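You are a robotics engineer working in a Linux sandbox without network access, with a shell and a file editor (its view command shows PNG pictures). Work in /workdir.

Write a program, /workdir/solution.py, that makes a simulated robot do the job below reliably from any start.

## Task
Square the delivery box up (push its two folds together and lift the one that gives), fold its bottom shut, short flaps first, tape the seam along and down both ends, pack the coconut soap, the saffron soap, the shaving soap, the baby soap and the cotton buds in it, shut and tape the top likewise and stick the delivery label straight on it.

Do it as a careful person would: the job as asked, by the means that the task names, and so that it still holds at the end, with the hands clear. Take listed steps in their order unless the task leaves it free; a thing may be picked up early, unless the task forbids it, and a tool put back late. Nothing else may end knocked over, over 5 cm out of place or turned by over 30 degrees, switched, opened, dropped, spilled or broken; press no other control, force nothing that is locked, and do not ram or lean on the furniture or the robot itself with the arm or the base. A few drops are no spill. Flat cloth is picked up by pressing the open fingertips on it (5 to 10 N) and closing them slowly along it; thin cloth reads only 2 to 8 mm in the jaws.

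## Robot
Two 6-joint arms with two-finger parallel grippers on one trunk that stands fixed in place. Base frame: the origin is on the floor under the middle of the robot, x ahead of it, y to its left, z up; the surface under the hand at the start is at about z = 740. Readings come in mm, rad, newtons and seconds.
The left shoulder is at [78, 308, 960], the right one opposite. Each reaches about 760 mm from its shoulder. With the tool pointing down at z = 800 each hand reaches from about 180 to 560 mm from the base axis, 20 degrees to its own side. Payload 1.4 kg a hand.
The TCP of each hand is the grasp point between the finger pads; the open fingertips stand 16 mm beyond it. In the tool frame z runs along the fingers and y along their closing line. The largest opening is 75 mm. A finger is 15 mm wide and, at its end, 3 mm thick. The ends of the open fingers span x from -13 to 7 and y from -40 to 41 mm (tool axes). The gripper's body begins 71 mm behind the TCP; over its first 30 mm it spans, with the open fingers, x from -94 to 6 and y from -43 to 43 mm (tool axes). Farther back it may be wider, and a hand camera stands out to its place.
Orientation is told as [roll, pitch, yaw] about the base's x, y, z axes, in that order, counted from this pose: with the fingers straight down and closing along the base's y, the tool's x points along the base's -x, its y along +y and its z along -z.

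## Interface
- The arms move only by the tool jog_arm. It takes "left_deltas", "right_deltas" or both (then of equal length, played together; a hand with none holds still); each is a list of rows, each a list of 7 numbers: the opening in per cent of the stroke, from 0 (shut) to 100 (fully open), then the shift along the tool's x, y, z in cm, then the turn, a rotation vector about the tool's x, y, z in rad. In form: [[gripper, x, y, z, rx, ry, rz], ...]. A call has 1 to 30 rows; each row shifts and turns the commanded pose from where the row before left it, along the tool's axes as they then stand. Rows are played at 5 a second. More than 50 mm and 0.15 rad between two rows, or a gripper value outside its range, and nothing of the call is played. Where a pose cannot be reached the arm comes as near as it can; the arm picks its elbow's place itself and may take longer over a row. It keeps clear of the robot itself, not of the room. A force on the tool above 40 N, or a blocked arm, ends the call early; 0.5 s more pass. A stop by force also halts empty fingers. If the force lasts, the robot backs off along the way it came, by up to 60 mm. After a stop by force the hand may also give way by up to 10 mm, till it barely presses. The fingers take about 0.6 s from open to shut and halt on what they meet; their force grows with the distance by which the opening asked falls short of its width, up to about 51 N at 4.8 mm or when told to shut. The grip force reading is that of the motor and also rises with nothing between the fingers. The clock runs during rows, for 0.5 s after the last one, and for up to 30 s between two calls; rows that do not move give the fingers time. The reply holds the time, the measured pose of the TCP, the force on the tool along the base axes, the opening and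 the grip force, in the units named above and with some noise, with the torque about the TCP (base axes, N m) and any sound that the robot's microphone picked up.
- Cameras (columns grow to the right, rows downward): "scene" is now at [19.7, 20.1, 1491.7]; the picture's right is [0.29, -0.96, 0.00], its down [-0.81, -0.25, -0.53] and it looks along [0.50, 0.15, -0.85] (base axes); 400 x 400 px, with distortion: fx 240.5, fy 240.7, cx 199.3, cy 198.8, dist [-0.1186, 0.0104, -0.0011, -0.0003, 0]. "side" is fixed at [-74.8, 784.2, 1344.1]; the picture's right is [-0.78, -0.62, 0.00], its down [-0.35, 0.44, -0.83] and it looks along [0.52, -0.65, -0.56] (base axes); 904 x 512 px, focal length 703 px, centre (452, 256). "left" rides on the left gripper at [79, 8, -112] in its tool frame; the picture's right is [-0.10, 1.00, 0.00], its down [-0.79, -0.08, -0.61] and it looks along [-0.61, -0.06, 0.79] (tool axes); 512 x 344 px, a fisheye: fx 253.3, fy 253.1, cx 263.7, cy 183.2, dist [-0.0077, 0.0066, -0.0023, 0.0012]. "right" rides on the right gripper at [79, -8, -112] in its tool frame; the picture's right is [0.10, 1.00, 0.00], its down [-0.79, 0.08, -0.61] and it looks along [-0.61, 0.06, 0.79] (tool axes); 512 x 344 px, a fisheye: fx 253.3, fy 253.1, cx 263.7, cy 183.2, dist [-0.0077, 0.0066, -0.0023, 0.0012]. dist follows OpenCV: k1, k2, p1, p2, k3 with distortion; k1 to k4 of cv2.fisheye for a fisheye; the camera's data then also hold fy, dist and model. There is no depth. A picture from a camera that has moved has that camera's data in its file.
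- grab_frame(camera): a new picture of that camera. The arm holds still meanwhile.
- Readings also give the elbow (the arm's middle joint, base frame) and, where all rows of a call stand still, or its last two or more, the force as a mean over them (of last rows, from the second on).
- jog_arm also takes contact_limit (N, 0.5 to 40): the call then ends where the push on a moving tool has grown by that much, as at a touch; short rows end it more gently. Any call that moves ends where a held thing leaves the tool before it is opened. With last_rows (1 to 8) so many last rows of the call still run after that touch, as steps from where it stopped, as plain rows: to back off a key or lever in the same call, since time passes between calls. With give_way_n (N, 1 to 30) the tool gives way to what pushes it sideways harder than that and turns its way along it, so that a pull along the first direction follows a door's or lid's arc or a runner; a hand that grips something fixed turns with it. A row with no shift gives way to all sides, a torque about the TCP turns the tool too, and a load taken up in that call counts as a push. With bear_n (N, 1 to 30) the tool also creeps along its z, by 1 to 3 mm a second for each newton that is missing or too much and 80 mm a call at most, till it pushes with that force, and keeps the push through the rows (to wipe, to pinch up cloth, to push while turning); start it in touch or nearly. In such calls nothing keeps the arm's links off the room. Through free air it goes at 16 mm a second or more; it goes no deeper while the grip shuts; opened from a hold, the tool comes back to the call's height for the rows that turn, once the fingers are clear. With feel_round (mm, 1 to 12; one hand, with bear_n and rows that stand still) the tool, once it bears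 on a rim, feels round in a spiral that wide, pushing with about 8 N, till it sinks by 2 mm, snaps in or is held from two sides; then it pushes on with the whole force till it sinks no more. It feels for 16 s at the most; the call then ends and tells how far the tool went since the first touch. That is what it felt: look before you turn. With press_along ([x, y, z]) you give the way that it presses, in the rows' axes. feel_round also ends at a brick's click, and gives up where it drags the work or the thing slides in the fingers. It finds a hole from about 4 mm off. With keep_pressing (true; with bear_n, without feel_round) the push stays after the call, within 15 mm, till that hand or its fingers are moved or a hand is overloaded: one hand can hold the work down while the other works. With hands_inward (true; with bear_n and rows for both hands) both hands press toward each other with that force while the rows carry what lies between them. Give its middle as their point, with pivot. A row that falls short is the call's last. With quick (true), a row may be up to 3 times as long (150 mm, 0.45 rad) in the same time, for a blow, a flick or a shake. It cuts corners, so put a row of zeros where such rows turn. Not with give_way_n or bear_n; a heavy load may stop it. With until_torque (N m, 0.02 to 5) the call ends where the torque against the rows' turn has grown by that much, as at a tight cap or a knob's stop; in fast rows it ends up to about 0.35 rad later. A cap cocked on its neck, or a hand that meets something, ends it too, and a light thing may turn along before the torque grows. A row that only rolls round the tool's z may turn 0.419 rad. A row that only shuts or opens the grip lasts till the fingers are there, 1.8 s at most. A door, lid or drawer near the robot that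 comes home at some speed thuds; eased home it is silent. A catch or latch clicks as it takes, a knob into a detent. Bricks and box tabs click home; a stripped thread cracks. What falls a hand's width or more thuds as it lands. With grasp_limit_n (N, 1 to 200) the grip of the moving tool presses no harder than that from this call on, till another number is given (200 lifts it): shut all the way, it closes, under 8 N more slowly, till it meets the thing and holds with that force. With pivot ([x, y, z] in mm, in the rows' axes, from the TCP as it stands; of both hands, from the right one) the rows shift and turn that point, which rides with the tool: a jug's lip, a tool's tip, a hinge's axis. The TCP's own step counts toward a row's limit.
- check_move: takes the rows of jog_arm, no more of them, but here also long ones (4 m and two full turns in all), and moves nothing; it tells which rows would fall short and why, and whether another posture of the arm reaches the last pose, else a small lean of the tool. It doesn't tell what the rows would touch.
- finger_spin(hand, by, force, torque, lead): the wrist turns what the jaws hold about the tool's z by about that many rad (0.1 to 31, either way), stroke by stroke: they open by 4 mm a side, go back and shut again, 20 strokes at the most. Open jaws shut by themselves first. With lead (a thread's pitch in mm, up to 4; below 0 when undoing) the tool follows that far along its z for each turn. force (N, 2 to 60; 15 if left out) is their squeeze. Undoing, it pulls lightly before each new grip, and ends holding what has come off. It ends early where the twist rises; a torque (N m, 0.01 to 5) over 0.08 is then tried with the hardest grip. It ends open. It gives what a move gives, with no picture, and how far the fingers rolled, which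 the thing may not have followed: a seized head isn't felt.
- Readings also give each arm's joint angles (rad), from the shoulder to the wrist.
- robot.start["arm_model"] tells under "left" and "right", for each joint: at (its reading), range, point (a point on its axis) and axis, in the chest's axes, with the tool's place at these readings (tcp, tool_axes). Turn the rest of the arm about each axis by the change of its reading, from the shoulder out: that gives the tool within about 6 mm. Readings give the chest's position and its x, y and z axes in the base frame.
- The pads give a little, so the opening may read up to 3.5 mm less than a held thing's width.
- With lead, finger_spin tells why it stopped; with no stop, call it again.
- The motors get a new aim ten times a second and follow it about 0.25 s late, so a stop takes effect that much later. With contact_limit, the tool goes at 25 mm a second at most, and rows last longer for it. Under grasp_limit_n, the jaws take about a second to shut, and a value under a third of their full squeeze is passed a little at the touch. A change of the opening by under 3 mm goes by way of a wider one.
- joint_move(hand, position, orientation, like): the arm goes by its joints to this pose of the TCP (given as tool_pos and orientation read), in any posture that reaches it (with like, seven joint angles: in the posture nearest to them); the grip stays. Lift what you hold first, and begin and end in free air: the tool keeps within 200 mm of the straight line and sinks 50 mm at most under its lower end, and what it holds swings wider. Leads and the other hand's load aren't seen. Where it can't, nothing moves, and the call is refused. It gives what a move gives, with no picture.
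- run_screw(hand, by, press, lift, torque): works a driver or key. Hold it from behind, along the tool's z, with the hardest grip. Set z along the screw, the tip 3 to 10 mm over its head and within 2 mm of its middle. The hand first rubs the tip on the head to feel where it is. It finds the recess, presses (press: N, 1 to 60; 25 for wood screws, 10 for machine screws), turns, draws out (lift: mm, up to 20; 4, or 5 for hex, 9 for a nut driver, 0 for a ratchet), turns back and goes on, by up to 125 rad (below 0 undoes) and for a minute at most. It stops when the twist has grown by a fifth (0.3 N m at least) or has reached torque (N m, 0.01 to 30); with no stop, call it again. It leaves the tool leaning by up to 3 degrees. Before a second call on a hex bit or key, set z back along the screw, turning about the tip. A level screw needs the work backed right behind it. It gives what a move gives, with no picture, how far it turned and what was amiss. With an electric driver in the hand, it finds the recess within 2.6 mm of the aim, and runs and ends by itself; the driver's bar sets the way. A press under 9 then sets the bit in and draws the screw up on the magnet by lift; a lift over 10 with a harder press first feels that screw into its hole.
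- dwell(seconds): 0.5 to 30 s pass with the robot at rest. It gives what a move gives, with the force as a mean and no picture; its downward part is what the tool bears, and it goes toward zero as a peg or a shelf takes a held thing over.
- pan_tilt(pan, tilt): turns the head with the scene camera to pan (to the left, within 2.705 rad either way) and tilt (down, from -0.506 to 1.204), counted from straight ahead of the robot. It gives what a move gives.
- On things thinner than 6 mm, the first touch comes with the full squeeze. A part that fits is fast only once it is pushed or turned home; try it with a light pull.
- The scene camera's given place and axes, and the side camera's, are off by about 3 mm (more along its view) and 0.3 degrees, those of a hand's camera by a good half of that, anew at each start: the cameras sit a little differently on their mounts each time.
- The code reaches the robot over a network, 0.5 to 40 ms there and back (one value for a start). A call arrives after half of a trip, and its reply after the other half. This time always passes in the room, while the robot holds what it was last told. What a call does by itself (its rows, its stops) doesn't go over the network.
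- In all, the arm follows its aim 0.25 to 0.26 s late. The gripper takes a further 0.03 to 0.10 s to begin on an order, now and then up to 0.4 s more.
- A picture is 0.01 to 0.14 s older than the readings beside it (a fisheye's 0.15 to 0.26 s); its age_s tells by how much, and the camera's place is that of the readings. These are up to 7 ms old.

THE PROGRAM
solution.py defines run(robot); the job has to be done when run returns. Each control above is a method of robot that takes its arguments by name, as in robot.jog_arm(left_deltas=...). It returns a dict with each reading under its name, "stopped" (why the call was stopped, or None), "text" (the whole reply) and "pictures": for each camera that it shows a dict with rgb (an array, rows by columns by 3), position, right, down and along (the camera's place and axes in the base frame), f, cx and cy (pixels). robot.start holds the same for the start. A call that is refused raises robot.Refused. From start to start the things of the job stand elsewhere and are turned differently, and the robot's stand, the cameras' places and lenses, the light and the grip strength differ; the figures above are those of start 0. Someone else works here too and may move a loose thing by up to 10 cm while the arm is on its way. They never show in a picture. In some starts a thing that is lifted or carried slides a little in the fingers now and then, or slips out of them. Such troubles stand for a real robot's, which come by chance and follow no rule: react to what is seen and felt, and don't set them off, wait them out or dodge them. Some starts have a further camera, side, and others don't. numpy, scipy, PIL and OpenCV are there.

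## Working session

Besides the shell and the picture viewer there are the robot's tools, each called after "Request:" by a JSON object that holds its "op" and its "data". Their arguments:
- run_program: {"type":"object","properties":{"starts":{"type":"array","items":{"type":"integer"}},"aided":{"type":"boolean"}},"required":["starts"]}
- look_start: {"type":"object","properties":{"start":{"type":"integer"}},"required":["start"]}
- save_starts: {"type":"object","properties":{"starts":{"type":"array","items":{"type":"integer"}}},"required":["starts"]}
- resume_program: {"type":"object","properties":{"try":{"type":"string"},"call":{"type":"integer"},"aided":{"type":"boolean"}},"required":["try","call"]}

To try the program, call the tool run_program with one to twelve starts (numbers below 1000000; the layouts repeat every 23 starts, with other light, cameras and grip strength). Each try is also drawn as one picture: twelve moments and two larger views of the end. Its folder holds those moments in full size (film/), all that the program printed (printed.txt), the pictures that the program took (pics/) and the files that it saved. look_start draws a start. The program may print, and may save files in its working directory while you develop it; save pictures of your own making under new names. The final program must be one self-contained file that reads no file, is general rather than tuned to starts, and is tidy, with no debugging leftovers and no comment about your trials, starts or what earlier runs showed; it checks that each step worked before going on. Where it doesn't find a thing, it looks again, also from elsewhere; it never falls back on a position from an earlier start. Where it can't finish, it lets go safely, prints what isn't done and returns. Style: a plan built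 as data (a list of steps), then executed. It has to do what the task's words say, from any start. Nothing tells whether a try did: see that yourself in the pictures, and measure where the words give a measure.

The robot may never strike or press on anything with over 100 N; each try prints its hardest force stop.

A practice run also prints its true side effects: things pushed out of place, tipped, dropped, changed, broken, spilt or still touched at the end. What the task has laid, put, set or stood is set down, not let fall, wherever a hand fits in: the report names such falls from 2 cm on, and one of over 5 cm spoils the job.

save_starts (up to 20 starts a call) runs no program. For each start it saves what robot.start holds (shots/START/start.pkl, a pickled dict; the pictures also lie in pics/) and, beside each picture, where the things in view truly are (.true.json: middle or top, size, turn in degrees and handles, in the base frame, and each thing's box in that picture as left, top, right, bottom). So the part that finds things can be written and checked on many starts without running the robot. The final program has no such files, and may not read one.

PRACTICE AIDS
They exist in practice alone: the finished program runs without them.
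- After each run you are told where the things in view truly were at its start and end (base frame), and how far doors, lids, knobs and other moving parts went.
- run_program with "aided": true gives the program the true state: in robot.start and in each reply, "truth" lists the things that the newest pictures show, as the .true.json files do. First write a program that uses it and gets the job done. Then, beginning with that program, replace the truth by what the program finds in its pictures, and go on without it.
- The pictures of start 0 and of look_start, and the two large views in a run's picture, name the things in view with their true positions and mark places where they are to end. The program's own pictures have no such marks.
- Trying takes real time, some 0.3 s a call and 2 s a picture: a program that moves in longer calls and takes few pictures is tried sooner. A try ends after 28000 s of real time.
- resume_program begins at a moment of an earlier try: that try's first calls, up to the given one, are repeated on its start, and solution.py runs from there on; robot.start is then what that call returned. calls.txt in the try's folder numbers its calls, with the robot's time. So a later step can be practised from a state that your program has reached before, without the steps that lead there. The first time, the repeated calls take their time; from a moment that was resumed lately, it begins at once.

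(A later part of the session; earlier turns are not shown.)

```bash
cd /workdir && cat dev/x.py dev/cal1.py dev/cal4.py dev/col.py dev/slots.py dev/truth.py
```

```text
"""experiment helpers (development only)"""
import sys,json,pickle,os,glob
sys.path.insert(0,'/workdir/src')
from a_geom import *
np.set_printoptions(precision=2,suppress=True,linewidth=200)
def load_view(png):
    d=json.load(open(png[:-4]+'.json')); d['rgb']=cv2.imread(png)[:,:,::-1].copy(); return View(d)
class Bot:
    def __init__(s,robot,cmd=None):
        s.r=robot; s.last=robot.start; s.n=0; s.log=[]
        s.cmd={h:s.meas(h) for h in SIDE}; s.grip={h:100. for h in SIDE}
        s.truth={t['name']:t for t in robot.start.get('truth',[])}
    def save(s,name,**kw):
        pickle.dump(dict(cmd=s.cmd,grip=s.grip,n=s.n,kw=kw),open(f'/workdir/dev/ck_{name}.pkl','wb')); print('CK',name,os.path.basename(os.getcwd()),s.n)
    def load(s,name):
        d=pickle.load(open(f'/workdir/dev/ck_{name}.pkl','rb')); s.cmd=d['cmd'];s.grip=d['grip'];s.n=d['n']; return d['kw']
    def meas(s,h):
        return pose(s.last[h+'_tool_pos'],Rotation.from_euler('xyz',s.last[h+'_orientation']).as_matrix()@np.diag([-1.,1,-1]))
    def q(s,h): return joints_from_reading(h,s.last[h+'_joint angles'])
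    def F(s,h): return np.array(s.last[h+'_wrist_force'])
    def call(s,name,**kw):
        r=getattr(s.r,name)(**kw); s.n+=1
        if 't' in r:
            s.last=r
        for t in r.get('truth',[]): s.truth[t['name']]=t
        odd=[l for l in r['text'].split('\n') if not l.startswith(('t:','left_','right_','chest','head','taken','stops so far')) and 'joints allow' not in l]
        if odd or r['stopped']: print('!',s.n,name,r['stopped'] or odd)
        return r
    def rec(s,**kw):
        s.log.append(dict(n=s.n,cmd={h:s.cmd[h].copy() for h in SIDE},last={k:v for k,v in s.last.items() if k not in('pictures','truth','text')},**kw)); pickle.dump(s.log,open('log.pkl','wb'))
    def look(s,c):
        r=s.call('grab_frame',camera=c); s.rec(cam=c,pic=r['pictures'][c],truth=r.get('truth')); return View(r['pictures'][c])
    def play(s,paths,**kw):
        """paths: hand -> list of (T,grip)"""
        n=max(len(p) for p in paths.values())
        for i in range(0,n,30):
            a={}
            for h,p in paths.items():
                rows=[]
                for k in range(i,min(n,i+30)):
                    T,g=p[min(k,len(p)-1)]; D=inv(s.cmd[h])@T
                    rows.append([float(g),*map(float,D[:3,3]/10),*map(float,rotvec(D))]); s.cmd[h]=T; s.grip[h]=g
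                a[h+'_deltas']=rows
            r=s.call('jog_arm',**a,**kw)
            if r['stopped'] or 'out of reach' in r['text']:
                for h in paths: s.cmd[h]=s.meas(h)
                s.rec(); return False
            s.rec()
        return True
    def go(s,step=25,turn=0.12,grip=None,joint=False,kw={},**t):
        t={h:([v] if isinstance(v,np.ndarray) else list(v)) for h,v in t.items()}
        paths={h:[] for h in t}; cur={h:s.cmd[h] for h in t}
        for k in range(max(map(len,t.values()))):
            nxt={h:t[h][min(k,len(t[h])-1)] for h in t}
            for h in t:
                q,m=inverse(h,nxt[h])
                if m<0: print('UNREACHABLE',h,q,m)
            f={h:((lambda u,a=inverse(h,cur[h])[0],b=inverse(h,nxt[h])[0],h=h:forward(h,a+u*(b-a))) if joint else (lambda u,a=cur[h],b=nxt[h]:blend(a,b,u))) for h in t}
            n=1
            for h in t:
                P=[f[h](u) for u in np.linspace(0,1,11)]
                d=np.array([apart(a,b) for a,b in zip(P,P[1:])]).max(0)*10
                n=max(n,int(np.ceil(max(d[0]/step,d[1]/turn)-1e-6)))
            for h in t:
                g=s.grip[h] if grip is None else (grip.get(h,s.grip[h]) if isinstance(grip,dict) else grip)
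                paths[h]+=[(f[h]((i+1)/n),g) for i in range(n)]
            cur=nxt
        return s.play(paths,**kw)
    def setgrip(s,kw={},**g): return s.play({h:[(s.cmd[h],v)]*2 for h,v in g.items()},**kw)
    def box(s):
        o=[]
        for n,t in sorted(s.truth.items()):
            if n=='delivery box': o.append(f"box {t['centre']} yaw {t['yaw']} tilt {t['tilt']}")
            elif n.startswith('delivery box') and 'now' in t: o.append(''.join(w[0] for w in n.split()[2:])+f"={t['now']:.0f}")
        return ' '.join(o)
def rectify(v,T,xr,yr,res=1.0):
    xs=np.arange(xr[0],xr[1],res);ys=np.arange(yr[1],yr[0],-res)
    G=np.stack([*np.meshgrid(xs,ys),np.zeros((len(ys),len(xs)))],-1)
    uv=v.project(apply(T,G)).astype(np.float32)
    return cv2.remap(np.ascontiguousarray(v.rgb[:,:,::-1]),uv[...,0],uv[...,1],cv2.INTER_CUBIC)
def grid(im,xr,yr,res,step=50):
    for x in range(int(np.ceil(xr[0]/step))*step,xr[1],step):
        u=int((x-xr[0])/res); im[::4,u]=(0,255,255); cv2.putText(im,str(x),(u+2,im.shape[0]-4),0,0.4,(0,255,255))
    for y in range(int(np.ceil((yr[0]+1)/step))*step,yr[1],step):
        w=int((yr[1]-y)/res); im[w,::4]=(0,255,255); cv2.putText(im,str(y),(2,w-2),0,0.4,(0,255,255))
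    return im
from mont import mont
CAL={}
def to_read(h,T):
    dq,D=CAL[h]; return forward(h,inverse(h,T@inv(D))[0]-dq)
def to_true(h,T):
    dq,D=CAL[h]; return forward(h,inverse(h,T)[0]+dq)@D
def tgo(b,**k):
    for h in SIDE:
        if h in k:
            L=[k[h]] if isinstance(k[h],np.ndarray) else k[h]
            for T in L:
                q,m=inverse(h,T)
                if m<0: print('UNREACH true',h,q,m)
            k[h]=[to_read(h,T) for T in L]
    return b.go(**k)
PARK={h:pose((230,SIDE[h]*520,1030),aimed(SIDE[h]*0.9,0.5)) for h in SIDE}
COMP=1/vec(90,90,90,10,10,9)
LOAD={h:None for h in SIDE}
def setcal(h,dq,b):
    B=pose(arm_base(h)); CAL[h]=(vec(*dq)*DEG,B@pose(b[:3],rot(vec(*b[3:],0)*DEG,1))@inv(B))
def cal4():
    setcal('left',(0.24,0.5,-0.04,-2.65,-0.09,-0.25),(-11.8,-1,-0.55,0.29,-0.72))
    setcal('right',(-0.17,0.63,-0.09,-2.1,0.6,-4.1),(-9.7,0.8,-0.24,-0.15,-0.65))
def to_read(h,T):
    F=None
    if isinstance(T,tuple): T,F,at=(*T,vec(0,0,12))[:3]
    dq,B=CAL[h]; q,m=inverse(h,inv(B)@T); W=np.zeros(6)
    if F is not None: W+=np.r_[F,np.cross(T[:3,:3]@at,F)]/1000
    if LOAD[h]: F=Z*LOAD[h][0]; W+=np.r_[F,np.cross(T[:3,:3]@LOAD[h][1],F)]/1000
    if m<0: print('UNREACH true',h,q,m)
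    return forward(h,q-dq+COMP*(jacobian(h,q).T@W))
def to_true(h,T):
    dq,B=CAL[h]; return B@forward(h,inverse(h,T)[0]+dq)
def tgo(b,**k):
    for h in SIDE:
        if h in k: k[h]=[to_read(h,T) for T in (k[h] if isinstance(k[h],list) else [k[h]])]
    return b.go(**k)
def tip(p,R): return pose(p,R)@pose((0,0,-16))
def tipof(b,h): return apply(to_true(h,b.meas(h)),[0,0,16])
def sheet(run,cam='side',crop=None,cols=4,scale=1,sel=slice(None),out='view/a.jpg'):
    F=sorted(glob.glob(f'/workdir/runs/{run}*/pics/*_{cam}.png'))[sel]
    ims=[cv2.imread(f) for f in F]
    if crop: ims=[i[crop[1]:crop[3],crop[0]:crop[2]] for i in ims]
    mont(ims,'/workdir/'+out,cols,scale,[os.path.basename(f)[:-4] for f in F])
CAMT={h:pose((79,8*SIDE[h],-112),Rotation.from_matrix(np.column_stack([(-0.1*SIDE[h],1,0),(-0.79,-0.08*SIDE[h],-0.61),(-0.61,-0.06*SIDE[h],0.79)])).as_matrix()) for h in SIDE}
GG=pose((-48,-17.5,-5),tool_axes((0,0,-1),(0,-1,0)))
def gunat(p,pitch,yaw=0):
    R=rot(Z,yaw*DEG)@rot(Y,pitch*DEG)@np.column_stack([X,Z,-Y])
    return pose(p,R)@pose((-141,50,0))@GG
from b_model import *
def boxstate(things):
    """pose (z toward the bottom), corner, flaps from a truth list"""
    t={o['name'][13:]:o for o in things if o['name'].startswith('delivery box')}
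    c=[(180-o['now'] if n.startswith('back') else o['now']) for n,o in t.items() if n.endswith('wall')]
    corner=np.mean(c)*DEG if c else 90*DEG
    fl={(n.split()[0],1 if 'bottom' in n else -1):o['now']*DEG for n,o in t.items() if n.endswith('flap')}
    B=carton(np.eye(4),corner,fl); W=wall_frames(corner); A=[];P=[]
    for n,o in t.items():
        if n=='': A.append(B['front'][0][:3,3]);P.append(o['centre'])
        elif n.endswith('wall'): A.append(B[n.split()[0]][0][:3,3]);P.append(o['centre'])
        elif n.endswith('flap'):
            w=n.split()[0];e=1 if 'bottom' in n else -1
            A.append(apply(W[w],[0,-CARD/2,e*HALF_HEIGHT[w]]));P.append(o['pivot']);A.append(B[w,e][0][:3,3]);P.append(o['centre'])
    if len(A)<4: return None
    A,P=np.array(A),np.array(P); R=Rotation.align_vectors(P-P.mean(0),A-A.mean(0))[0].as_matrix()
    return pose(P.mean(0)-R@A.mean(0),R),corner,fl
def state(b,cams=('side',),say=True):
    b.truth={}
    for c in cams: b.look(c)
    s=boxstate(b.truth.values())
    if s and say: print(b.n,'box',s[0][:3,3].round(0),'x',s[0][:3,0].round(2),'z',s[0][:3,2].round(2),'c %.1f'%(s[1]/DEG),' '.join(f"{w[0]}{'b' if e>0 else 't'}={a/DEG:.0f}" for (w,e),a in sorted(s[2].items(),key=lambda k:(-k[0][1],k[0][0]))))
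    return s
def force(b,h,at=(0,0,12)):
    """push of the tool from the joints' deflection"""
    q=inverse(h,b.meas(h))[0]; tau=(inverse(h,b.cmd[h])[0]-q)/COMP; J=jacobian(h,q); R=b.meas(h)[:3,:3]
    def A(at): return np.array([J.T@np.r_[f,np.cross(R@at,f)]/1000 for f in np.eye(3)]).T
    if LOAD[h]: tau=tau-A(LOAD[h][1])@Z*LOAD[h][0]
    w=1/vec(1,1,1,.15,.15,.15); return np.linalg.lstsq(A(vec(*at))*w[:,None],tau*w,rcond=None)[0].round(1)
def quarter(b,T,xy,hx,hz,f=4,p0={'left':70,'right':50},be=35,cams=('side',),shear=0):
    """T: frame at the box's middle with y across the long walls"""
    c=T[:3,3].copy(); yaw=heading(T[:3,1])-np.pi/2
    def W(h,d,out,f,lift=0):
        s=SIDE[h]; u=d/90; z=740+hx*np.sin(d*DEG)+hz*np.cos(d*DEG)+lift
        B=flat_pose(*(c[:2]*(1-u)+vec(*xy)*u),yaw*(1-u),z)
        return (B@tip(vec(0,s*(73.6+out+4),0),rot(Y,-(p0[h]-d)*DEG)@rot(X,-s*(90-be)*DEG)@aimed(0,0,-90*DEG)),-s*B[:3,1]*f)
    tgo(b,joint=True,grip=100,**{h:W(h,0,40,0) for h in SIDE})
    tgo(b,step=6,**{h:[W(h,0,0,0),W(h,0,0,f)] for h in SIDE}); state(b,cams); print([(tipof(b,h),force(b,h)) for h in SIDE])
    tgo(b,step=10,**{h:[W(h,d,0,f,10) for d in range(0,46,5)] for h in SIDE}); state(b,cams)
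    tgo(b,step=10,**{h:[W(h,d,0,f,10) for d in range(50,91,5)]+[W(h,90,0,f,0)] for h in SIDE}); state(b,cams)
    tgo(b,step=6,**{h:[W(h,90,0,0),W(h,90,40,0)] for h in SIDE}); return state(b,cams)
from c_body import *
def layout_blocks(l,goods=True):
    B=[(pose((500,0,690)),vec(500,1000,50)),block(np.eye(4),(-70,-430,835),(195,430,895)),(flat_pose(*l['feeder'][:2],l['feeder'][2]*DEG,777.5),vec(60,59,37.5))]
    G=flat_pose(*l['gun'][:2],l['gun'][2]*DEG,769); B+=[block(G,(-153,-29,-15),(-20,-6,15)),block(G,(-20,-63,-29),(154,63,29))]
    S={'coconut soap':(76,30,52),'saffron soap':(76,30,52),'shaving soap':(56,34,40),'baby soap':(70,28,48),'cotton buds':(80,36,44)}
    if goods:
        for n,g in l['goods'].items(): B.append((flat_pose(g[0],g[1],g[2]*DEG,740+S[n][2]/2),vec(*S[n])/2))
    return B
import sys; sys.path.insert(0,'/workdir/dev')
from x import *
from b_model import *
def cardness(v):
    f=cv2.GaussianBlur(v.rgb.astype(np.float32),(0,0),0.7)+12
    a=np.log(f[...,0]/f[...,2]); r=np.log(f[...,0]/f[...,1])
    return (np.clip((a-0.15)/0.3,0,1)*np.clip((0.6-r)/0.15,0,1)).astype(np.float32)
def D(p): return pose(p[:3],rot(p[3:]/300,1))
def locate(v,blocks):
    P=cardness(v); img=v.rgb.astype(np.float32)
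    o=Outline(v,blocks); o.keep(o.outer)
    ri=v.local_rays(o.pixels-4*o.normals); ro=v.local_rays(o.pixels+4*o.normals)
    g=np.arange(-7,7.1,0.8)*DEG; W=np.array([(a,b,c) for a in g for b in g for c in np.arange(-6,6.1,2)*DEG])
    Rs=Rotation.from_rotvec(W).as_matrix(); Pb=cv2.GaussianBlur(P,(0,0),2)
    sc=(sample(Pb,v.pixels(ri@Rs))-sample(Pb,v.pixels(ro@Rs))).mean(1)
    v.pose=v.pose@pose(R=Rs[sc.argmax()])
    for R in (10,6,3,2.5):
        o=Outline(v,blocks); o.keep(o.outer); s=np.arange(-R-3,R+3.01,0.25)
        px=o.pixels[:,None]+s[:,None]*o.normals[:,None]
        I=sample(img,px); c=I[...,0]-I[...,2]*1.0
        gr=-ndimage.gaussian_filter1d(c,3,axis=1,order=1)[:,12:-12]*sample(P,px)[:,:-24]*v.usable(px)[:,24:]
        k=gr.argmax(1); ok=gr.max(1)>1.5; tgt=o.pixels+s[12:-12][k][:,None]*o.normals
        pts=apply(inv(v.pose),o.points(blocks))
        f=lambda p:((v.pixels(apply(inv(D(p)),pts))-tgt)*o.normals).sum(1)[ok]
        r=least_squares(f,np.zeros(6),loss='cauchy',f_scale=R/5); v.pose=v.pose@D(r.x)
    H=r.jac.T@r.jac
    return o,tgt[ok],np.median(abs(r.fun)),H
if __name__=='__main__':
  out={};ims=[]
  for run,c in (('004_start4',(410,130)),('004_start8',(460,-70))):
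    L=[e for e in pickle.load(open(f'runs/{run}/log.pkl','rb')) if 'cam' in e]
    T=flat_pose(*c,-90*DEG,746.3)@pose(R=rot(X,-90*DEG))@pose(R=rot(Z,np.pi))@pose(R=rot(Y,np.pi))
    T=pose(T[:3,3],np.column_stack([-Y,Z,-X]))
    blocks=list(carton(T,FLAT).values())
    for h in SIDE:
        E=[e for e in L if e['cam']==h]
        m=np.percentile([e['pic']['rgb'].mean(2) for e in E],85,axis=0)<75
        m=cv2.dilate(m.astype(np.uint8),np.ones((9,9)))>0
        for e in E:
            v=View(e['pic']); v.hidden=m; P0=v.pose.copy()
            o,tgt,res,H=locate(v,blocks)
            l=e['last']; M=pose(l[h+'_tool_pos'],Rotation.from_euler('xyz',l[h+'_orientation']).as_matrix()@np.diag([-1.,1,-1]))
            Tt=v.pose@inv(P0)@M; q=joints_from_reading(h,l[h+'_joint angles']); sd=np.sqrt(np.diag(np.linalg.pinv(H)))[3:].max()*0.4/300/DEG
            if run[-1]=='4' and sd<0.2: print(h,len(tgt),round(res,2),round(sd,2),Tt[:3,3]-M[:3,3],(inverse(h,Tt)[0]-inverse(h,M)[0])/DEG,q)
            out.setdefault((run,h),[]).append(dict(q=inverse(h,M)[0],M=M,P0=P0,P=v.pose,H=H,res=res,sd=sd,last=l))
            im=v.rgb[:,:,::-1].copy()
            for p in o.pixels: cv2.circle(im,(int(p[0]+.5),int(p[1]+.5)),1,(0,255,0),-1)
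            ims.append(im)
  pickle.dump(out,open('dev/cal1.pkl','wb')); mont(ims[20:26],'view/a.jpg',3)
import sys; sys.path.insert(0,'/workdir/dev')
from x import *
out=pickle.load(open('dev/cal1.pkl','rb'))
L=pickle.load(open('runs/005_start4/log.pkl','rb'))
def grav(h,q):
    T,P,A,Fr=chain(h,q)
    ms=[(1,1.47,(P[1]+P[2])/2),(2,0.98,(P[2]+P[3])/2),(3,0.47,P[4]),(4,0.4,P[4]+Fr[4]@X*30),(5,0.7,P[4]+Fr[5]@vec(80,0,-12))]
    return np.array([sum(np.cross((c-P[j])/1000,-Z*9.81*m)@A[j] for k,m,c in ms if k>=j) for j in range(6)])
def D(p): return pose(p[:3],rot(p[3:]*DEG,1))
names=[f'{a}{i}' for a in 'T q g s d B k t O'.split() for i in range(6)]
for (run,h),E in out.items():
    H=[e for e in L if e.get('hand')==h] if run[-1]=='4' and h=='left' else []
    for e in H:
        l=e['last']; e['M']=pose(l[h+'_tool_pos'],Rotation.from_euler('xyz',l[h+'_orientation']).as_matrix()@np.diag([-1.,1,-1])); e['q']=inverse(h,e['M'])[0]
    for S in (E,H):
      for a,e in zip(S[:1]+S,S):
        e['dir']=np.tanh((e['q']-a['q'])/0.03); e['g']=grav(h,e['q']); e['tau']=jacobian(h,e['q']).T@np.r_[np.array(e['last'][h+'_wrist_force'])/1000,e['last'][h+'_wrist_torque']]
    E=[e for e in E[1:] if e['sd']<0.5 and e['res']<0.3]
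    for e in E: e['W']=np.linalg.inv(np.linalg.cholesky(np.linalg.inv(e['H'])*0.6**2+np.diag([0.5]*6)**2))
    def model(p,e):
        p=p.reshape(-1,6); B=pose(arm_base(h))
        return B@D(p[5])@inv(B)@forward(h,e['q']+(p[1]+p[2]*e['g']+p[3]*np.tanh(e['g']/0.03)+p[4]*e['dir']+p[6]*(e['q']-[0,.4,1.4,1,0,0])+p[7]*e['tau'])*DEG)@D(p[0])
    def res(p):
        o=[]
        for e in E:
            d=inv(e['P'])@model(p,e)@inv(e['M'])@e['P0']; o.append(e['W']@np.r_[d[:3,3],rotvec(d)*300])
        for e in H: o.append((apply(model(p,e),p[48:51])-e['held']['centre'])/1.0)
        return np.concatenate(o)
    print(run,h,len(E),len(H))
    b='q0 q1 q2 q3 q4 q5 B0 B1 B2'+(' O0 O1 O2' if H else '')
    for extra in ('','T0 T1 T2 T3 T4','B3 B4','g1 g2 g3 g4','s3 s4 s5','d0 d1 d2 d3 d4 d5','k0 k1 k2 k3 k4 k5','T0 T1 T2 g1 g2 g3 g4 s3 s4 s5 d0 d3 d4 d5'):
        idx=[names.index(n) for n in (b+' '+extra).split()]
        def full(x): p=np.zeros(54);p[idx]=x;return p
        r=least_squares(lambda x:np.r_[res(full(x)),x*0.1],np.zeros(len(idx)),loss='soft_l1',max_nfev=15)
        print('  ',extra[:2],round(np.sqrt((r.fun[:6*len(E)]**2).mean()),2),round(np.sqrt((r.fun[6*len(E):-len(idx)]**2).mean()),2) if H else '',r.x)
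import sys; sys.path.insert(0,'/workdir/dev')
from y import *
S={'coconut soap':(76,30,52),'saffron soap':(76,30,52),'shaving soap':(56,34,40),'baby soap':(70,28,48),'cotton buds':(80,36,44)}
def feats(v):
    l=np.log(cv2.GaussianBlur(v.rgb.astype(np.float32),(0,0),0.7)+10)
    return np.dstack([l[...,0]-l[...,2],l[...,1]-(l[...,0]+l[...,2])/2,l.mean(2)])
R={};T0=[]
for k in range(26):
    st=pickle.load(open(f'shots/{k}/start.pkl','rb')); l=LAY[k%23]
    class Fk: start=st
    g=Rig(Fk)
    for c,p in st['pictures'].items():
        v=View(p); f=feats(v); hid=np.zeros(f.shape[:2],np.uint8)
        for a in g.arms.values():
            C,r=a.body(a.posture()); d=np.linalg.norm(C[0]-v.pose[:3,3],axis=1)
            for q,rr,dd,z in zip(v.project(C[0]),r,d,apply(inv(v.pose),C[0])[:,2]):
                if z>30: cv2.circle(hid,(int(q[0]),int(q[1])),int((rr+(15 if dd>200 else 3))/dd*v.focal[0]*1.2),1,-1)
        px=np.dstack(np.meshgrid(np.arange(v.width),np.arange(v.height))); P=v.on_level(px,740)
        m=(hid==0)&v.usable(px)&(abs(P[...,0]-500)<250)&(abs(P[...,1]-100)<400)&(f[...,0]<-0.08)
        if m.sum()<500: continue
        t=np.median(f[m],0); T0.append(t)
        B={n:(flat_pose(x[0],x[1],x[2]*DEG,740+S[n][2]),vec(*S[n])/2) for n,x in l['goods'].items()}
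        B['card']=(flat_pose(*l['box'][:2],l['box'][2]*DEG,750),vec(170,80,0)); B['feeder']=(flat_pose(*l['feeder'][:2],l['feeder'][2]*DEG,815)@pose((0,35,0)),vec(50,15,0))
        B['label']=(flat_pose(*l['feeder'][:2],l['feeder'][2]*DEG,815)@pose((0,-20,0)),vec(29,20,0))
        G=flat_pose(*l['gun'][:2],l['gun'][2]*DEG,769); B['handle']=(G@pose((-90,-17,14)),vec(60,6,0)); B['roll']=(G@pose((38,50,24)),vec(10,5,0))
        for n,(T,h) in B.items():
            q=v.project(apply(T,np.random.uniform(-.6,.6,(60,3))*h*(1,1,0)))
            if v.usable(q).all() and not sample(hid,q).any(): R.setdefault(n,[]).append(np.mean(sample(f,q),0)-t)
print('table',np.percentile(T0,[0,10,50,90,100],axis=0).T)
for n,x in R.items(): print(n,len(x),*np.percentile(x,[3,20,50,80,97],axis=0).T)
import sys; sys.path.insert(0,'/workdir/dev')
from y import *
from scipy.optimize import minimize
S=[(76,30,52),(76,30,52),(56,34,40),(70,28,48),(80,36,44)]
C=carton(pose((0,0,44)),flaps={(w,-1):np.pi/2 for w in WALLS}); walls=[b for k,b in C.items() if not(isinstance(k,tuple) and k[1]<0)]
def place(s,p):
    x,y,yaw,lean,off,tilt=p; L,W,H=s
    G=flat_pose(x,y,yaw*DEG,W/2*abs(np.sin(lean*DEG)))@pose(R=rot(X,lean*DEG))@pose((0,0,H/2))
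    T=G@pose((off,0,H/2-17),aimed(np.pi,-tilt*DEG))@pose(-TIP)
    return G,T
def rim(s): return np.array([(a,b,c) for a in np.linspace(-1,1,7) for b in (-1,0,1) for c in (-1,1)])*s/2
def clear(v,full=False):
    P=v.reshape(5,6); done=[]; o=[]
    for s,p in zip(S,P):
        G,T=place(s,p); hb=hand_balls(s[1]+8); c=apply(T,hb[:,:3]); R=flat_pose(p[0],p[1],p[2]*DEG,s[2]/2)
        r=[(block_distance(walls,c)-hb[:,3]).min(),(vec(100,70)-abs(apply(G,rim(s))[:,:2])).min()+2]
        if done: r+=[(block_distance(done,c)-hb[:,3]).min()+3,min(block_distance(done,apply(G,rim(s))).min(),min(block_distance([(G,vec(*s)/2)],apply(D,rim(2*h))).min() for D,h in done))]
        o+=r; done.append((R,vec(*s)/2))
    o=np.array(o)
    return o if full else -np.log(np.exp(-o/0.7).sum())*0.7
ML,MT=float(sys.argv[1]),float(sys.argv[2])
seeds={'2+2+c':[(55,40,10,10,0,10),(55,-40,-10,-10,0,10),(-60,40,170,-10,0,18),(-55,-40,190,10,0,14),(0,0,0,0,25,15)],
'2+3':[(55,25,5,5,0,10),(55,-25,-5,-5,0,10),(-64,44,165,-10,0,18),(-58,-44,195,10,0,14),(-35,0,180,0,10,15)],
'2+3b':[(55,25,5,5,0,10),(55,-25,-5,-5,0,10),(-64,0,180,0,0,18),(-58,-44,195,10,0,14),(-50,44,165,-10,10,15)],
'3+2':[(55,44,15,10,0,10),(55,-44,-15,-10,0,10),(62,0,0,0,0,18),(-55,-25,185,5,0,14),(-50,25,175,-5,0,15)]}
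B=[b for s in S for b in ((-90,90),(-60,60),(-90,270),(-ML,ML),(-s[0]/2+16,s[0]/2-16),(0,MT+(52-s[2])*.6))]
for n,s in seeds.items():
    r=minimize(lambda v:-clear(v),np.ravel(s).astype(float),bounds=B,method='L-BFGS-B',options=dict(maxiter=60,eps=0.05))
    print(n,clear(r.x,True).round(1)); print(r.x.reshape(5,6).round().astype(int).tolist())
import json,glob,sys
def truth(s):
    d={}
    for f in sorted(glob.glob(f'/workdir/shots/{s}/pics/000_*.true.json')):
        for t in json.load(open(f))['things']:
            t=dict(t); t.pop('box',None); d[t['name']]=t
    return d
if __name__=='__main__':
    for s in sys.argv[1:]:
        print('---',s)
        for n,t in sorted(truth(s).items()):
            print(n,{k:v for k,v in t.items() if k!='name'})
```

```bash
cd /workdir && for r in 006 015 016 017 031 032 036 ; do echo "=== $r"; cat runs/${r}_start4/solution.py; echo; done
```

```text
=== 006
import sys; sys.path.insert(0,'/workdir/dev')
from x import *
def run(robot):
    b=Bot(robot); cal4()
    b.go(joint=True,step=40,**PARK)
    b.call('pan_tilt',pan=0.25,tilt=0.8)
    for roll in (0,1.57):
        T=pose((290,60,1215),tool_axes((0.25,-1,0),(0.7,0.17,-0.7)))@pose(R=rot(Z,roll))
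        if inverse('left',T)[1]<0: T=T@pose(R=rot(Z,np.pi))
        tgo(b,joint=True,step=40,left=T); b.look('scene'); b.rec(T=to_true('left',b.meas('left')))
    b.setgrip(left=0,right=0); b.look('scene'); b.rec(T=to_true('left',b.meas('left')))
    b.call('pan_tilt',pan=0.25,tilt=1.1)
    c=vec(420,130,740)
    def P(h,out,z,tilt): return tip(c+[0,SIDE[h]*out,z],rot(X,-SIDE[h]*tilt*DEG)@aimed(0,0))
    tgo(b,joint=True,left=P('left',185,130,0),right=P('right',185,130,0))
    tgo(b,step=12,left=P('left',185,1,0),right=P('right',185,1,0))
    b.look('side'); b.look('scene'); print(tipof(b,'left'),tipof(b,'right'),b.box()); b.save('sq')
    for a in (2,2,6,12,20,35,50,70,90,100):
        half=(200+140*np.cos(a*DEG))/2+5; f=5
        tgo(b,step=6,turn=0.05,left=(P('left',half,1,min(a*0.45,42)),-Y*f),right=(P('right',half,1+max(0,135*np.sin(a*DEG)-5),min(a*0.45,42)),Y*f))
        b.look('side'); print(a,tipof(b,'left'),tipof(b,'right'),b.box())
    b.save('sq90')
    tgo(b,step=3,left=P('left',150,60,42),right=P('right',190,134,42))
    b.look('side'); print(b.box()); b.call('dwell',seconds=5); b.look('side'); print(b.box())

=== 015
import sys; sys.path.insert(0,'/workdir/dev')
from x import *
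def run(robot):
    b=Bot(robot); cal4(); b.load('sq')
    c=vec(412,130,740)
    def P(h,y,z,tilt): return tip(c+[0,y,z],rot(X,-SIDE[h]*tilt*DEG)@aimed(0,np.interp(z,[100,200],[0,0.2])))
    tgo(b,step=6,left=P('left',178,3,15),right=P('right',-176,7,15))
    def at(a,rho,f,dy=0):
        R=140*vec(-np.cos(rho*DEG),np.sin(rho*DEG)); L=200*vec(np.cos((a-rho)*DEG),np.sin((a-rho)*DEG)); u=unit(L-R); o=vec(dy-(L+R)[0]/2,2.5); L=L+o;R=R+o
        t=np.interp(a,[10,90],[15,45]); F=vec(0,*u)*f
        return dict(right=(P('right',*R,t),F),left=(P('left',*L,t),-F))
    def arc(L,step=8):
        W=[at(*w) for w in L]; tgo(b,step=step,turn=0.04,**{h:[w[h] for w in W] for h in SIDE})
        l,r=tipof(b,'left'),tipof(b,'right'); print(L[-1],l.round(1),r.round(1),force(b,'left'),force(b,'right'),end=' '); s=state(b,say=False); print(s[0][:3,2],round(s[1]/DEG,1)); return s[1]/DEG
    arc([(2.2,2.2,0),(2.2,2.2,3),(2.2,2.2,9)])
    for f in (9,12,15,18,21):
        if arc([(10,10,f)])>9: break
    arc([(20,20,10),(30,28,8),(45,38,7)])
    arc([(60,45,6),(75,50,5),(90,55,4),(105,60,4),(120,64,4)])
    arc([(135,68,4),(138,69,6)])
    b.save('dia')
    arc([(130,60,2),(122,45,1.5),(115,30,1.5)]);arc([(108,16,1),(100,5,1)]);arc([(95,0,0.5),(90,0,0)])
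    tgo(b,left=shifted(at(90,0,0)['left'][0],[0,30,30]),right=shifted(at(90,0,0)['right'][0],[0,-30,30]),step=8); state(b)
    b.save('tube')

=== 016
import sys; sys.path.insert(0,'/workdir/dev')
from x import *
def run(robot):
    b=Bot(robot); cal4(); b.load('dia')
    c=vec(412,130,740)
    def P(h,y,z,tilt): return tip(c+[0,y,z],rot(X,-SIDE[h]*tilt*DEG)@aimed(0,np.interp(z,[100,200],[0,0.2])))
    def at(a,rho,f,lift=0,dy=0):
        R=140*vec(-np.cos(rho*DEG),np.sin(rho*DEG)); L=200*vec(np.cos((a-rho)*DEG),np.sin((a-rho)*DEG)); u=unit(L-R); o=vec(dy-(L+R)[0]/2,3.5+lift); L=L+o;R=R+o
        t=np.interp(a,[10,90],[15,45]); F=vec(0,*u)*f
        return dict(right=(P('right',*R,t),F),left=(P('left',*L,t),-F))
    def arc(L,step=8):
        W=[at(*w) for w in L]; tgo(b,step=step,turn=0.04,**{h:[w[h] for w in W] for h in SIDE})
        l,r=tipof(b,'left'),tipof(b,'right'); print(L[-1],l.round(1),r.round(1),force(b,'left'),force(b,'right'),end=' '); s=state(b,say=False); print(s[0][:3,2],round(s[1]/DEG,1)); return s[1]/DEG
    b.call('dwell',seconds=20)
    arc([(130,60,3,10),(122,45,2,10),(115,30,1.5,8)]);arc([(108,16,1,4),(100,5,1)]);arc([(95,0,0.5),(90,0,0)])
    tgo(b,left=shifted(at(90,0,0)['left'][0],[0,40,30]),right=shifted(at(90,0,0)['right'][0],[0,-40,60]),step=8); s=state(b)
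    b.save('tube')
    T=flat_pose(*s[0][:2,3],heading(-s[0][:3,2]),843.6)
    quarter(b,T,(400,120),122,103.6); b.save('up')

=== 017
import sys; sys.path.insert(0,'/workdir/dev')
from y import *
def run(robot):
    g=begin(robot,'tube'); s=state(g)
    g.follow(15,left=shifted(g.arms['left'].aim.pose,[0,30,30]),right=shifted(g.arms['right'].aim.pose,[0,-20,100]))
    T=flat_pose(*s[0][:2,3],heading(-s[0][:3,2]),843.6)
    quarter(g,T,(400,120),122,103.6,(0,20))
    g.travel(**PARK); g.call('pan_tilt',pan=0.2,tilt=0.95); state(g,('side','scene')); g.save('up')

=== 031
import sys; sys.path.insert(0,'/workdir/dev')
from y import *
def run(robot):
    g=begin(robot,'yaw')
    cams=('side','scene'); state(g,cams); F=upright(g)
    if abs(g.corner/DEG-90)>7: return
    g.grip(left=50,right=50)
    W=plan_open(g,upright(g),'short',140)
    g.travel(**{h:W(h,-22)[0] for h in SIDE})
    def back(*th): g.follow(8,**{h:[W(h,t)[0] for t in th] for h in SIDE}); state(g,cams)
    servo(g,W,[0],say=False); servo(g,W,(15,30,45,60,75,90),4,7); state(g,cams)
    if min(g.fl['left',1],g.fl['right',1])<60*DEG: return
    servo(g,W,(105,120,135),4,7); state(g,cams);servo(g,W,(145,155),4,7); state(g,cams); g.wait(10); back(120,90,60,30)
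    g.travel(**PARK); state(g,cams)
    pinch_carry(g,flat_pose(*g.B[:2,3],heading(g.B[:3,0])%np.pi,861),flat_pose(410,80,0,861)); state(g,cams); g.save('short')
    W=plan_open(g,upright(g),'long',90)
    g.travel(**{h:W(h,-22)[0] for h in SIDE})
    servo(g,W,[0],say=False); servo(g,W,(10,20,),4,12); state(g,cams);  servo(g,W,(30,),8,12); state(g,cams)
    if min(g.fl['front',1],g.fl['back',1])<20*DEG: return
    servo(g,W,(45,60,75,90),8,12); state(g,cams); g.save('held')
    g.wait(20); state(g,cams); back(60,30)

=== 032
import sys; sys.path.insert(0,'/workdir/dev')
from y import *
def run(robot):
    g=begin(robot,'short'); cams=('side','scene')
    pinch_carry(g,flat_pose(*g.B[:2,3],heading(g.B[:3,0])%np.pi,861),flat_pose(410,80,0,861)); state(g,cams); g.save('short0')
    g.grip(left=50,right=50)
    W=plan_open(g,upright(g),'long',90)
    g.travel(**{h:W(h,-22)[0] for h in SIDE})
    def back(*th): g.follow(8,**{h:[W(h,t)[0] for t in th] for h in SIDE}); state(g,cams)
    servo(g,W,[0],say=False); servo(g,W,(10,20,),4,12); state(g,cams);  servo(g,W,(30,45),8,14); state(g,cams)
    servo(g,W,(60,75,90),8,14); state(g,cams); g.save('held')
    g.wait(20); state(g,cams); back(60,30)

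=== 036
import sys; sys.path.insert(0,'/workdir/dev')
from y import *
def run(robot):
    g=begin(robot,'gunfar'); cams=('side','scene'); F=upright(g)
    H=plan_hold(g,F,[taim(F,s,85) for s in (-170,-100,-30)],(-55,-50))
    g.arms['left'].opening=56; g.travel(left=H(60))
    slide(g,'left',[H(z) for z in (50,40,34,28,22,16,10,5,0,0,-2)],F,30); state(g,cams); g.save('hold')
    slide(g,'right',[taim(F,-175,88,0,15)]*2+[taim(F,-175,88,4),taim(F,-175,88,8)],F); state(g,cams)
    slide(g,'right',[taim(F,s,88,8) for s in (-165,-155,-145,-135)],F); state(g,cams); g.save('far')
    slide(g,'right',[taim(F,-130,88,0,o) for o in (10,20,30,40,50,60)],F); state(g,cams)
```

```bash
cd /workdir && for r in 040 047 048 051 053 054 055 ; do echo "=== $r"; cat runs/${r}_start4/solution.py; echo; done; cat runs/047_start4/printed.txt | cut -c1-150 | head -130
```

```text
=== 040
import sys; sys.path.insert(0,'/workdir/dev')
from y import *
def run(robot):
    g=begin(robot,'hold'); cams=('side','scene'); F=upright(g)
    H=Aim(g.arms['left'].aim.pose,(0,0,-20)); g.follow(left=H)
    roll(g,F,[taim(F,-170,85,0,15)]*2+[taim(F,s,85,3) for s in (-170,-160,-150,-140,-130,-124,-119,-114,-109,-104)],H); state(g,cams); g.save('edge',H=H)
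    roll(g,F,[taim(F,s,85,f) for s,f in ((-90,3),(-80,3),(-70,1),(-60,1),(-50,1),(-40,6),(-30,6),(-20,6))],H); state(g,cams); g.save('top',H=H)
    for o in (10,30,50,70,90,110,130):
        roll(g,F,[taim(F,-20,85,0,o)],H)
        if o in (30,70,130): state(g,cams)

=== 047
import sys; sys.path.insert(0,'/workdir/dev')
from y import *
def run(robot):
    g=begin(robot,'near2'); cams=('side','scene'); F0=upright(g); F=F0@pose((0,8,0)); H=g.kw['H']
    g.follow(left=[H.pose,shifted(H.pose,Z*25)])
    P,_=plan_edge(g,F0,[taim(F,s,47) for s in (100,124,180)]); g.travel(left=P(20)); g.follow(left=P(0))
    roll(g,F,[gaim(F,-110,75,47),gaim(F,-126,60,47),taim(F,145,47,0,8),taim(F,145,47,0,5)])
    roll(g,F,[taim(F,s,47,f) for s,f in ((145,2),(145,5),(140,5),(135,5))]+[taim(F,s,47,5) for s in range(140,186,5)]+[taim(F,180,47,0,o) for o in (0,10,30)],lambda f:P(0,f)); state(g,cams)
    g.follow(right=gaim(F,-150,100,47),left=P(25)); g.travel(left=PARK['left']); g.travel(right=gaim(F,-50,150,60,y=-200)); state(g,cams)
    g.save('taped'); g.arms['left'].opening=0
    g.travel(left=view_pose(g,'left',apply(F,(-104,0,0)),(130,200),(15,50),(170,260),600)); g.look('left')

=== 048
import sys; sys.path.insert(0,'/workdir/dev')
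from y import *
def run(robot):
    g=begin(robot,'taped'); cams=('side','scene'); F=upright(g); a=g.arms['right']; T=g.gunT
    g.travel(right=shifted(T,vec(-10,-10,50))); g.follow(6,right=shifted(T,Z*8)); g.feel(right=shifted(T,Z*2)); a.carry(); g.follow(right=T); g.grip(right=45); g.follow(right=T@pose((0,0,-50)))
    g.things['stuff']=layout_blocks(LAY[4])[2:]+[block(np.eye(4),(690,0,740),(900,500,1010))]
    g.travel(right=PARK['right']); state(g,cams); print(g.truth.get('red tape gun'),LAY[4]['gun']); g.save('back')
    B0=flat_pose(*F[:2,3],heading(F[:3,0]),826); B1=flat_pose(410,100,0,826)@pose(R=rot(Y,90*DEG))
    carry(g,B0,B1,(103.6,73.6,86.5),f=6); state(g,cams); g.things['box']=[(flat_pose(410,100,0,843.6),vec(86.5,73.6,103.6))]
    B0=flat_pose(410,100,0,843.6); carry(g,B0,B0@pose(R=rot(Y,90*DEG)),(86.5,73.6,103.6),f=6); state(g,cams)
    g.things['box']=[(flat_pose(410,100,0,826),vec(103.6,73.6,86.5))]; g.travel(**PARK); state(g,cams); g.save('flipped')
    for az,el in (((170,190),(70,89)),((200,250),(10,30)),((250,290),(0,20))):
        g.travel(right=view_pose(g,'right',vec(295,-135,815),az,el,(150,220),600)); g.look('right')

=== 051
import sys; sys.path.insert(0,'/workdir/dev')
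from y import *
def run(robot):
    g=begin(robot,'jam'); F=flat_pose(409,79,0,792)
    F1=flat_pose(400,60,-90*DEG,792); pinch_carry(g,F,F1); flaps(g); g.save('jamy')
    s,h,o,A,B,H=plan_trap(g,F1,tries=150)
    g.arms[o].opening=75; g.arms[h].opening=30
    g.travel(**{o:B[0],h:A[0]@pose((0,0,-40))})
    g.follow(6,**{o:B[1],h:A[0]}); g.grip(**{h:0}); flaps(g); print(g.arms[h].gap); tips(g)
    for i in range(2,15,2):
        g.feel(**{h:A[i]})
        if i%4==2: print(i*5,g.arms[h].gap,g.arms[h].torques()); flaps(g); tips(g)
    g.wait(12); g.follow(**{h:A[-2:7:-1]}); g.grip(**{h:20}); g.follow(**{h:A[8]@pose((0,0,-45)),o:B[0]}); flaps(g)
    g.travel(**PARK); flaps(g)

=== 053
import sys; sys.path.insert(0,'/workdir/dev')
from y import *
def run(robot):
    g=begin(robot,'back'); F=upright(g)
    L=flat_pose(313,-135,0,815); D=F@pose((0,-36,52.4))
    h='right'; G=pose((-39,-28,0),aimed(70*DEG,38*DEG,90*DEG))@pose((0,0,-4)); o='left'; a=g.arms[h]
    def see(*c):
        g.truth={}
        for k in (h,)+c: g.look(k)
        print(g.n,a.gap,a.tip().round(1),a.push().round(1),{k:v for k,v in g.truth.get('delivery label',{}).items() if k not in('name','box','size')})
    up=np.sign(G[2,1]); P=lambda gap:L@G@pose((0,up*gap/2,0))
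    a.opening=36; g.travel(**{h:shifted(P(36),-25*level(70*DEG))}); g.follow(6,**{h:P(36)}); g.feel(**{h:P(36)}); see()
    for gap in (20,10,0):
        a.opening=gap; g.follow(4,**{h:P(gap)}); 
        if gap<20: see()
    for z,st in ((10,3),(30,4),(70,6),(150,10)):
        g.follow(st,**{h:shifted(L@G,vec(0,0,z))}); see()
    g.follow(**{h:pose((330,-150,960),aimed(70*DEG,65*DEG,90*DEG))}); see('scene'); g.save('label',h=h,G=G,D=D)

=== 054
import sys; sys.path.insert(0,'/workdir/dev')
from y import *
def run(robot):
    g=begin(robot,'label'); F=upright(g); h='right'; a=g.arms[h]; D=F@pose((0,-36,52.4))
    def see(*c):
        g.truth={}
        for k in (h,)+c: g.look(k)
        t=g.truth.get('delivery label')
        print(g.n,a.gap,apply(inv(D),a.tip()).round(1),a.push().round(1),t and (apply(inv(D),t['centre']).round(),t['yaw']+102,t['tilt'],t['foot_top_z']),g.truth.get('delivery box',{}).get('centre'))
    T=a.tool(); n=T[:3,1]*np.sign(T[2,1]); w=unit(np.cross(n,np.cross(level(101*DEG),Z))); w*=np.sign(w[1]); c=vec(365,-122,940); c-=n*((c-T[:3,3])@n)
    G=inv(pose(c,np.column_stack([np.cross(w,n),w,n])))@T; print(G.round(2))
    P0=D@G; tp=apply(P0,TIP); P=lambda z,t=25:shifted(turn_about(tp,unit(np.cross(Z,P0[:3,2])),t*DEG)@P0,Z*z)
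    g.follow(right=shifted(T,Z*60)); g.follow(right=P(60)); g.feel(right=P(30)); see('side'); g.feel(right=P(14)); see(); g.feel(right=P(5)); see('side'); g.save('laid',D=D,P=P(5))
    a.opening=12; g.follow(right=P(11)); g.wait(1); see()
    g.follow(3,right=shifted(P(11),-P0[:3,2]*15)); see(); g.follow(3,right=shifted(P(11),-P0[:3,2]*40)); see('side')
    g.follow(right=shifted(P(50),-P0[:3,2]*40)); see('side')

=== 055
import sys; sys.path.insert(0,'/workdir/dev')
from y import *
def run(robot):
    g=begin(robot,'laid'); F=upright(g); h='right'; a=g.arms[h]; l=g.arms['left']; D=g.kw['D']; P=g.kw['P']
    def see(*c):
        g.truth={}
        for k in (h,)+c: g.look(k)
        t=g.truth.get('delivery label')
        print(g.n,a.gap,apply(inv(D),a.tip()).round(1),a.push().round(1),'L',apply(inv(D),l.tip()).round(1),l.push().round(1),t and (apply(inv(D),t['centre']).round(),t['yaw']+102,t['tilt'],t['foot_top_z']),g.truth.get('delivery box',{}).get('centre'))
    bes=a.body(a.posture(),12); fixed=g.blocks(['box'])
    H=lambda p,x=8,y=14,z=0,f=0:tip_at(apply(D,(x,y,z+7*np.sin(p[1]*DEG))),D[:3,:3]@aimed(p[0]*DEG,p[1]*DEG),-Z*f)
    s,v=best_choice(lambda p,fl:g.ease('left',[H(p),H(p,z=30)],fixed,45,bes,fl),(-110,20),(-70,55),tries=60); print(s,v)
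    l.opening=45; g.travel(left=H(v,z=30)); g.follow(5,left=[H(v),H(v,f=12)]); g.wait(1); see()
    d=-unit(P[:3,2]*(1,1,0))
    a.opening=12; P=shifted(P,Z*5); g.follow(right=P); see()
    for k in (4,8,12,18,26,40): g.feel(right=shifted(P,d*k),left=H(v,f=12)); print(k,a.push().round(1),l.push().round(1))
    see()
    g.follow(right=shifted(P,d*60+Z*40)); see()
    g.follow(5,left=[H(v,z=15)]); see()
    g.follow(5,left=[H(v,-15,-18,15),H(v,-15,-18),H(v,-15,-18,f=12),H(v,-15,-18,25)]); see()
    g.save('stuck',D=D,v=v)

edge 24 [36. 55. 21.]
   [-110.    0.   75.] [-111.   -0.   74.] [-0.   0.3  0.4]
   [-126.   -0.   60.] [-126.    3.   65.] [ 0.3  0.8 -0.3]
   [-124.   -0.   31.] [-125.   -1.   28.] [ 0.6  1.2 -0.8]
   [-121.    0.   31.] [-124.   -1.   27.] [ 1.1  2.1 -1.8]
   [-116.   -0.   31.] [-116.   -1.   28.] [ 1.6  0.3 -0.1] L [101.  -3.  49.] [-2. -0. -1.]
! 210 jog_arm ['heard: rip']
   [-116.   -0.   31.] [-115.    0.   29.] [4.6 0.2 0.1] L [100.  -3.  49.] [-5. -0. -3.]
   [-116.   -0.   36.] [-114.   -1.   36.] [ 5.  -0.1  0.1] L [100.  -3.  49.] [-5. -1. -3.]
   [-116.   -0.   41.] [-114.   -1.   38.] [ 4.8 -0.3  0.2] L [102.  -3.  49.] [-5. -1. -3.]
   [-116.   -0.   36.] [-114.   -1.   39.] [5.  0.  0.5] L [101.  -3.  49.] [-5. -2. -3.]
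   [-116.   -0.   31.] [-113.    3.   42.] [5.  0.3 0.3] L [102.  -4.  49.] [-5. -2. -3.]
   [-116.   -0.   26.] [-113.    5.   37.] [ 4.7  0.4 -0.3] L [101.  -4.  49.] [-6. -1. -3.]
! 216 jog_arm ['heard: rip']
   [-116.   -0.   21.] [-114.   -1.   22.] [ 4.8  0.2 -0.7] L [101.  -4.  49.] [-6. -1. -2.]
   [-116.   -0.   16.] [-114.   -1.   15.] [ 4.7  0.1 -0.6] L [101.  -4.  49.] [-5. -1. -2.]
   [-116.   -0.   11.] [-114.   -1.   14.] [ 4.8  0.4 -0.3] L [101.  -4.  49.] [-6. -2. -2.]
! 219 jog_arm ['heard: rip']
   [-116.   -0.    6.] [-114.    1.    7.] [ 5.   0.3 -0.4] L [101.  -4.  49.] [-7. -1. -2.]
   [-116.   -0.    1.] [-114.    0.    0.] [ 5.  -0.  -0.5] L [100.  -4.  49.] [-6. -1. -2.]
   [-116.   -0.   -4.] [-114.   -1.   -3.] [ 5.  -0.1 -0.6] L [100.  -4.  49.] [-6. -1. -1.]
   [-116.   -0.   -9.] [-115.   -1.  -11.] [ 4.9 -0.  -0.5] L [100.  -4.  50.] [-6. -1. -2.]
   [-116.   -0.   -4.] [-120.   -7.  -20.] [ 0.5  0.9 -0.7] L [96. -9. 54.] [-1. -0.  1.]
   [-126.   -0.   -4.] [-124.   -2.   -5.] [-0.3 -0.1  0.4] L [99. -6. 53.] [-0.  0. -0.]
   [-146.   -0.   -4.] [-145.   -1.   -2.] [-0.2  0.4  0.2] L [103.  -4.  55.] [ 0. -1. -1.]
227 box [408. 128. 861.] x [ 0.98 -0.21  0.  ] z [-0.  0.  1.] c 88.7 bb=90 fb=90 lb=90 rb=90 rt=1
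! 228 jog_arm ['heard: snap']
232 box [408. 128. 861.] x [ 0.97 -0.23  0.  ] z [-0. -0.  1.] c 90.0 bb=90 fb=90 lb=90
CK taped 047_start4 232
view 41 [159.  41. 234. 104. -18.  11.]
```

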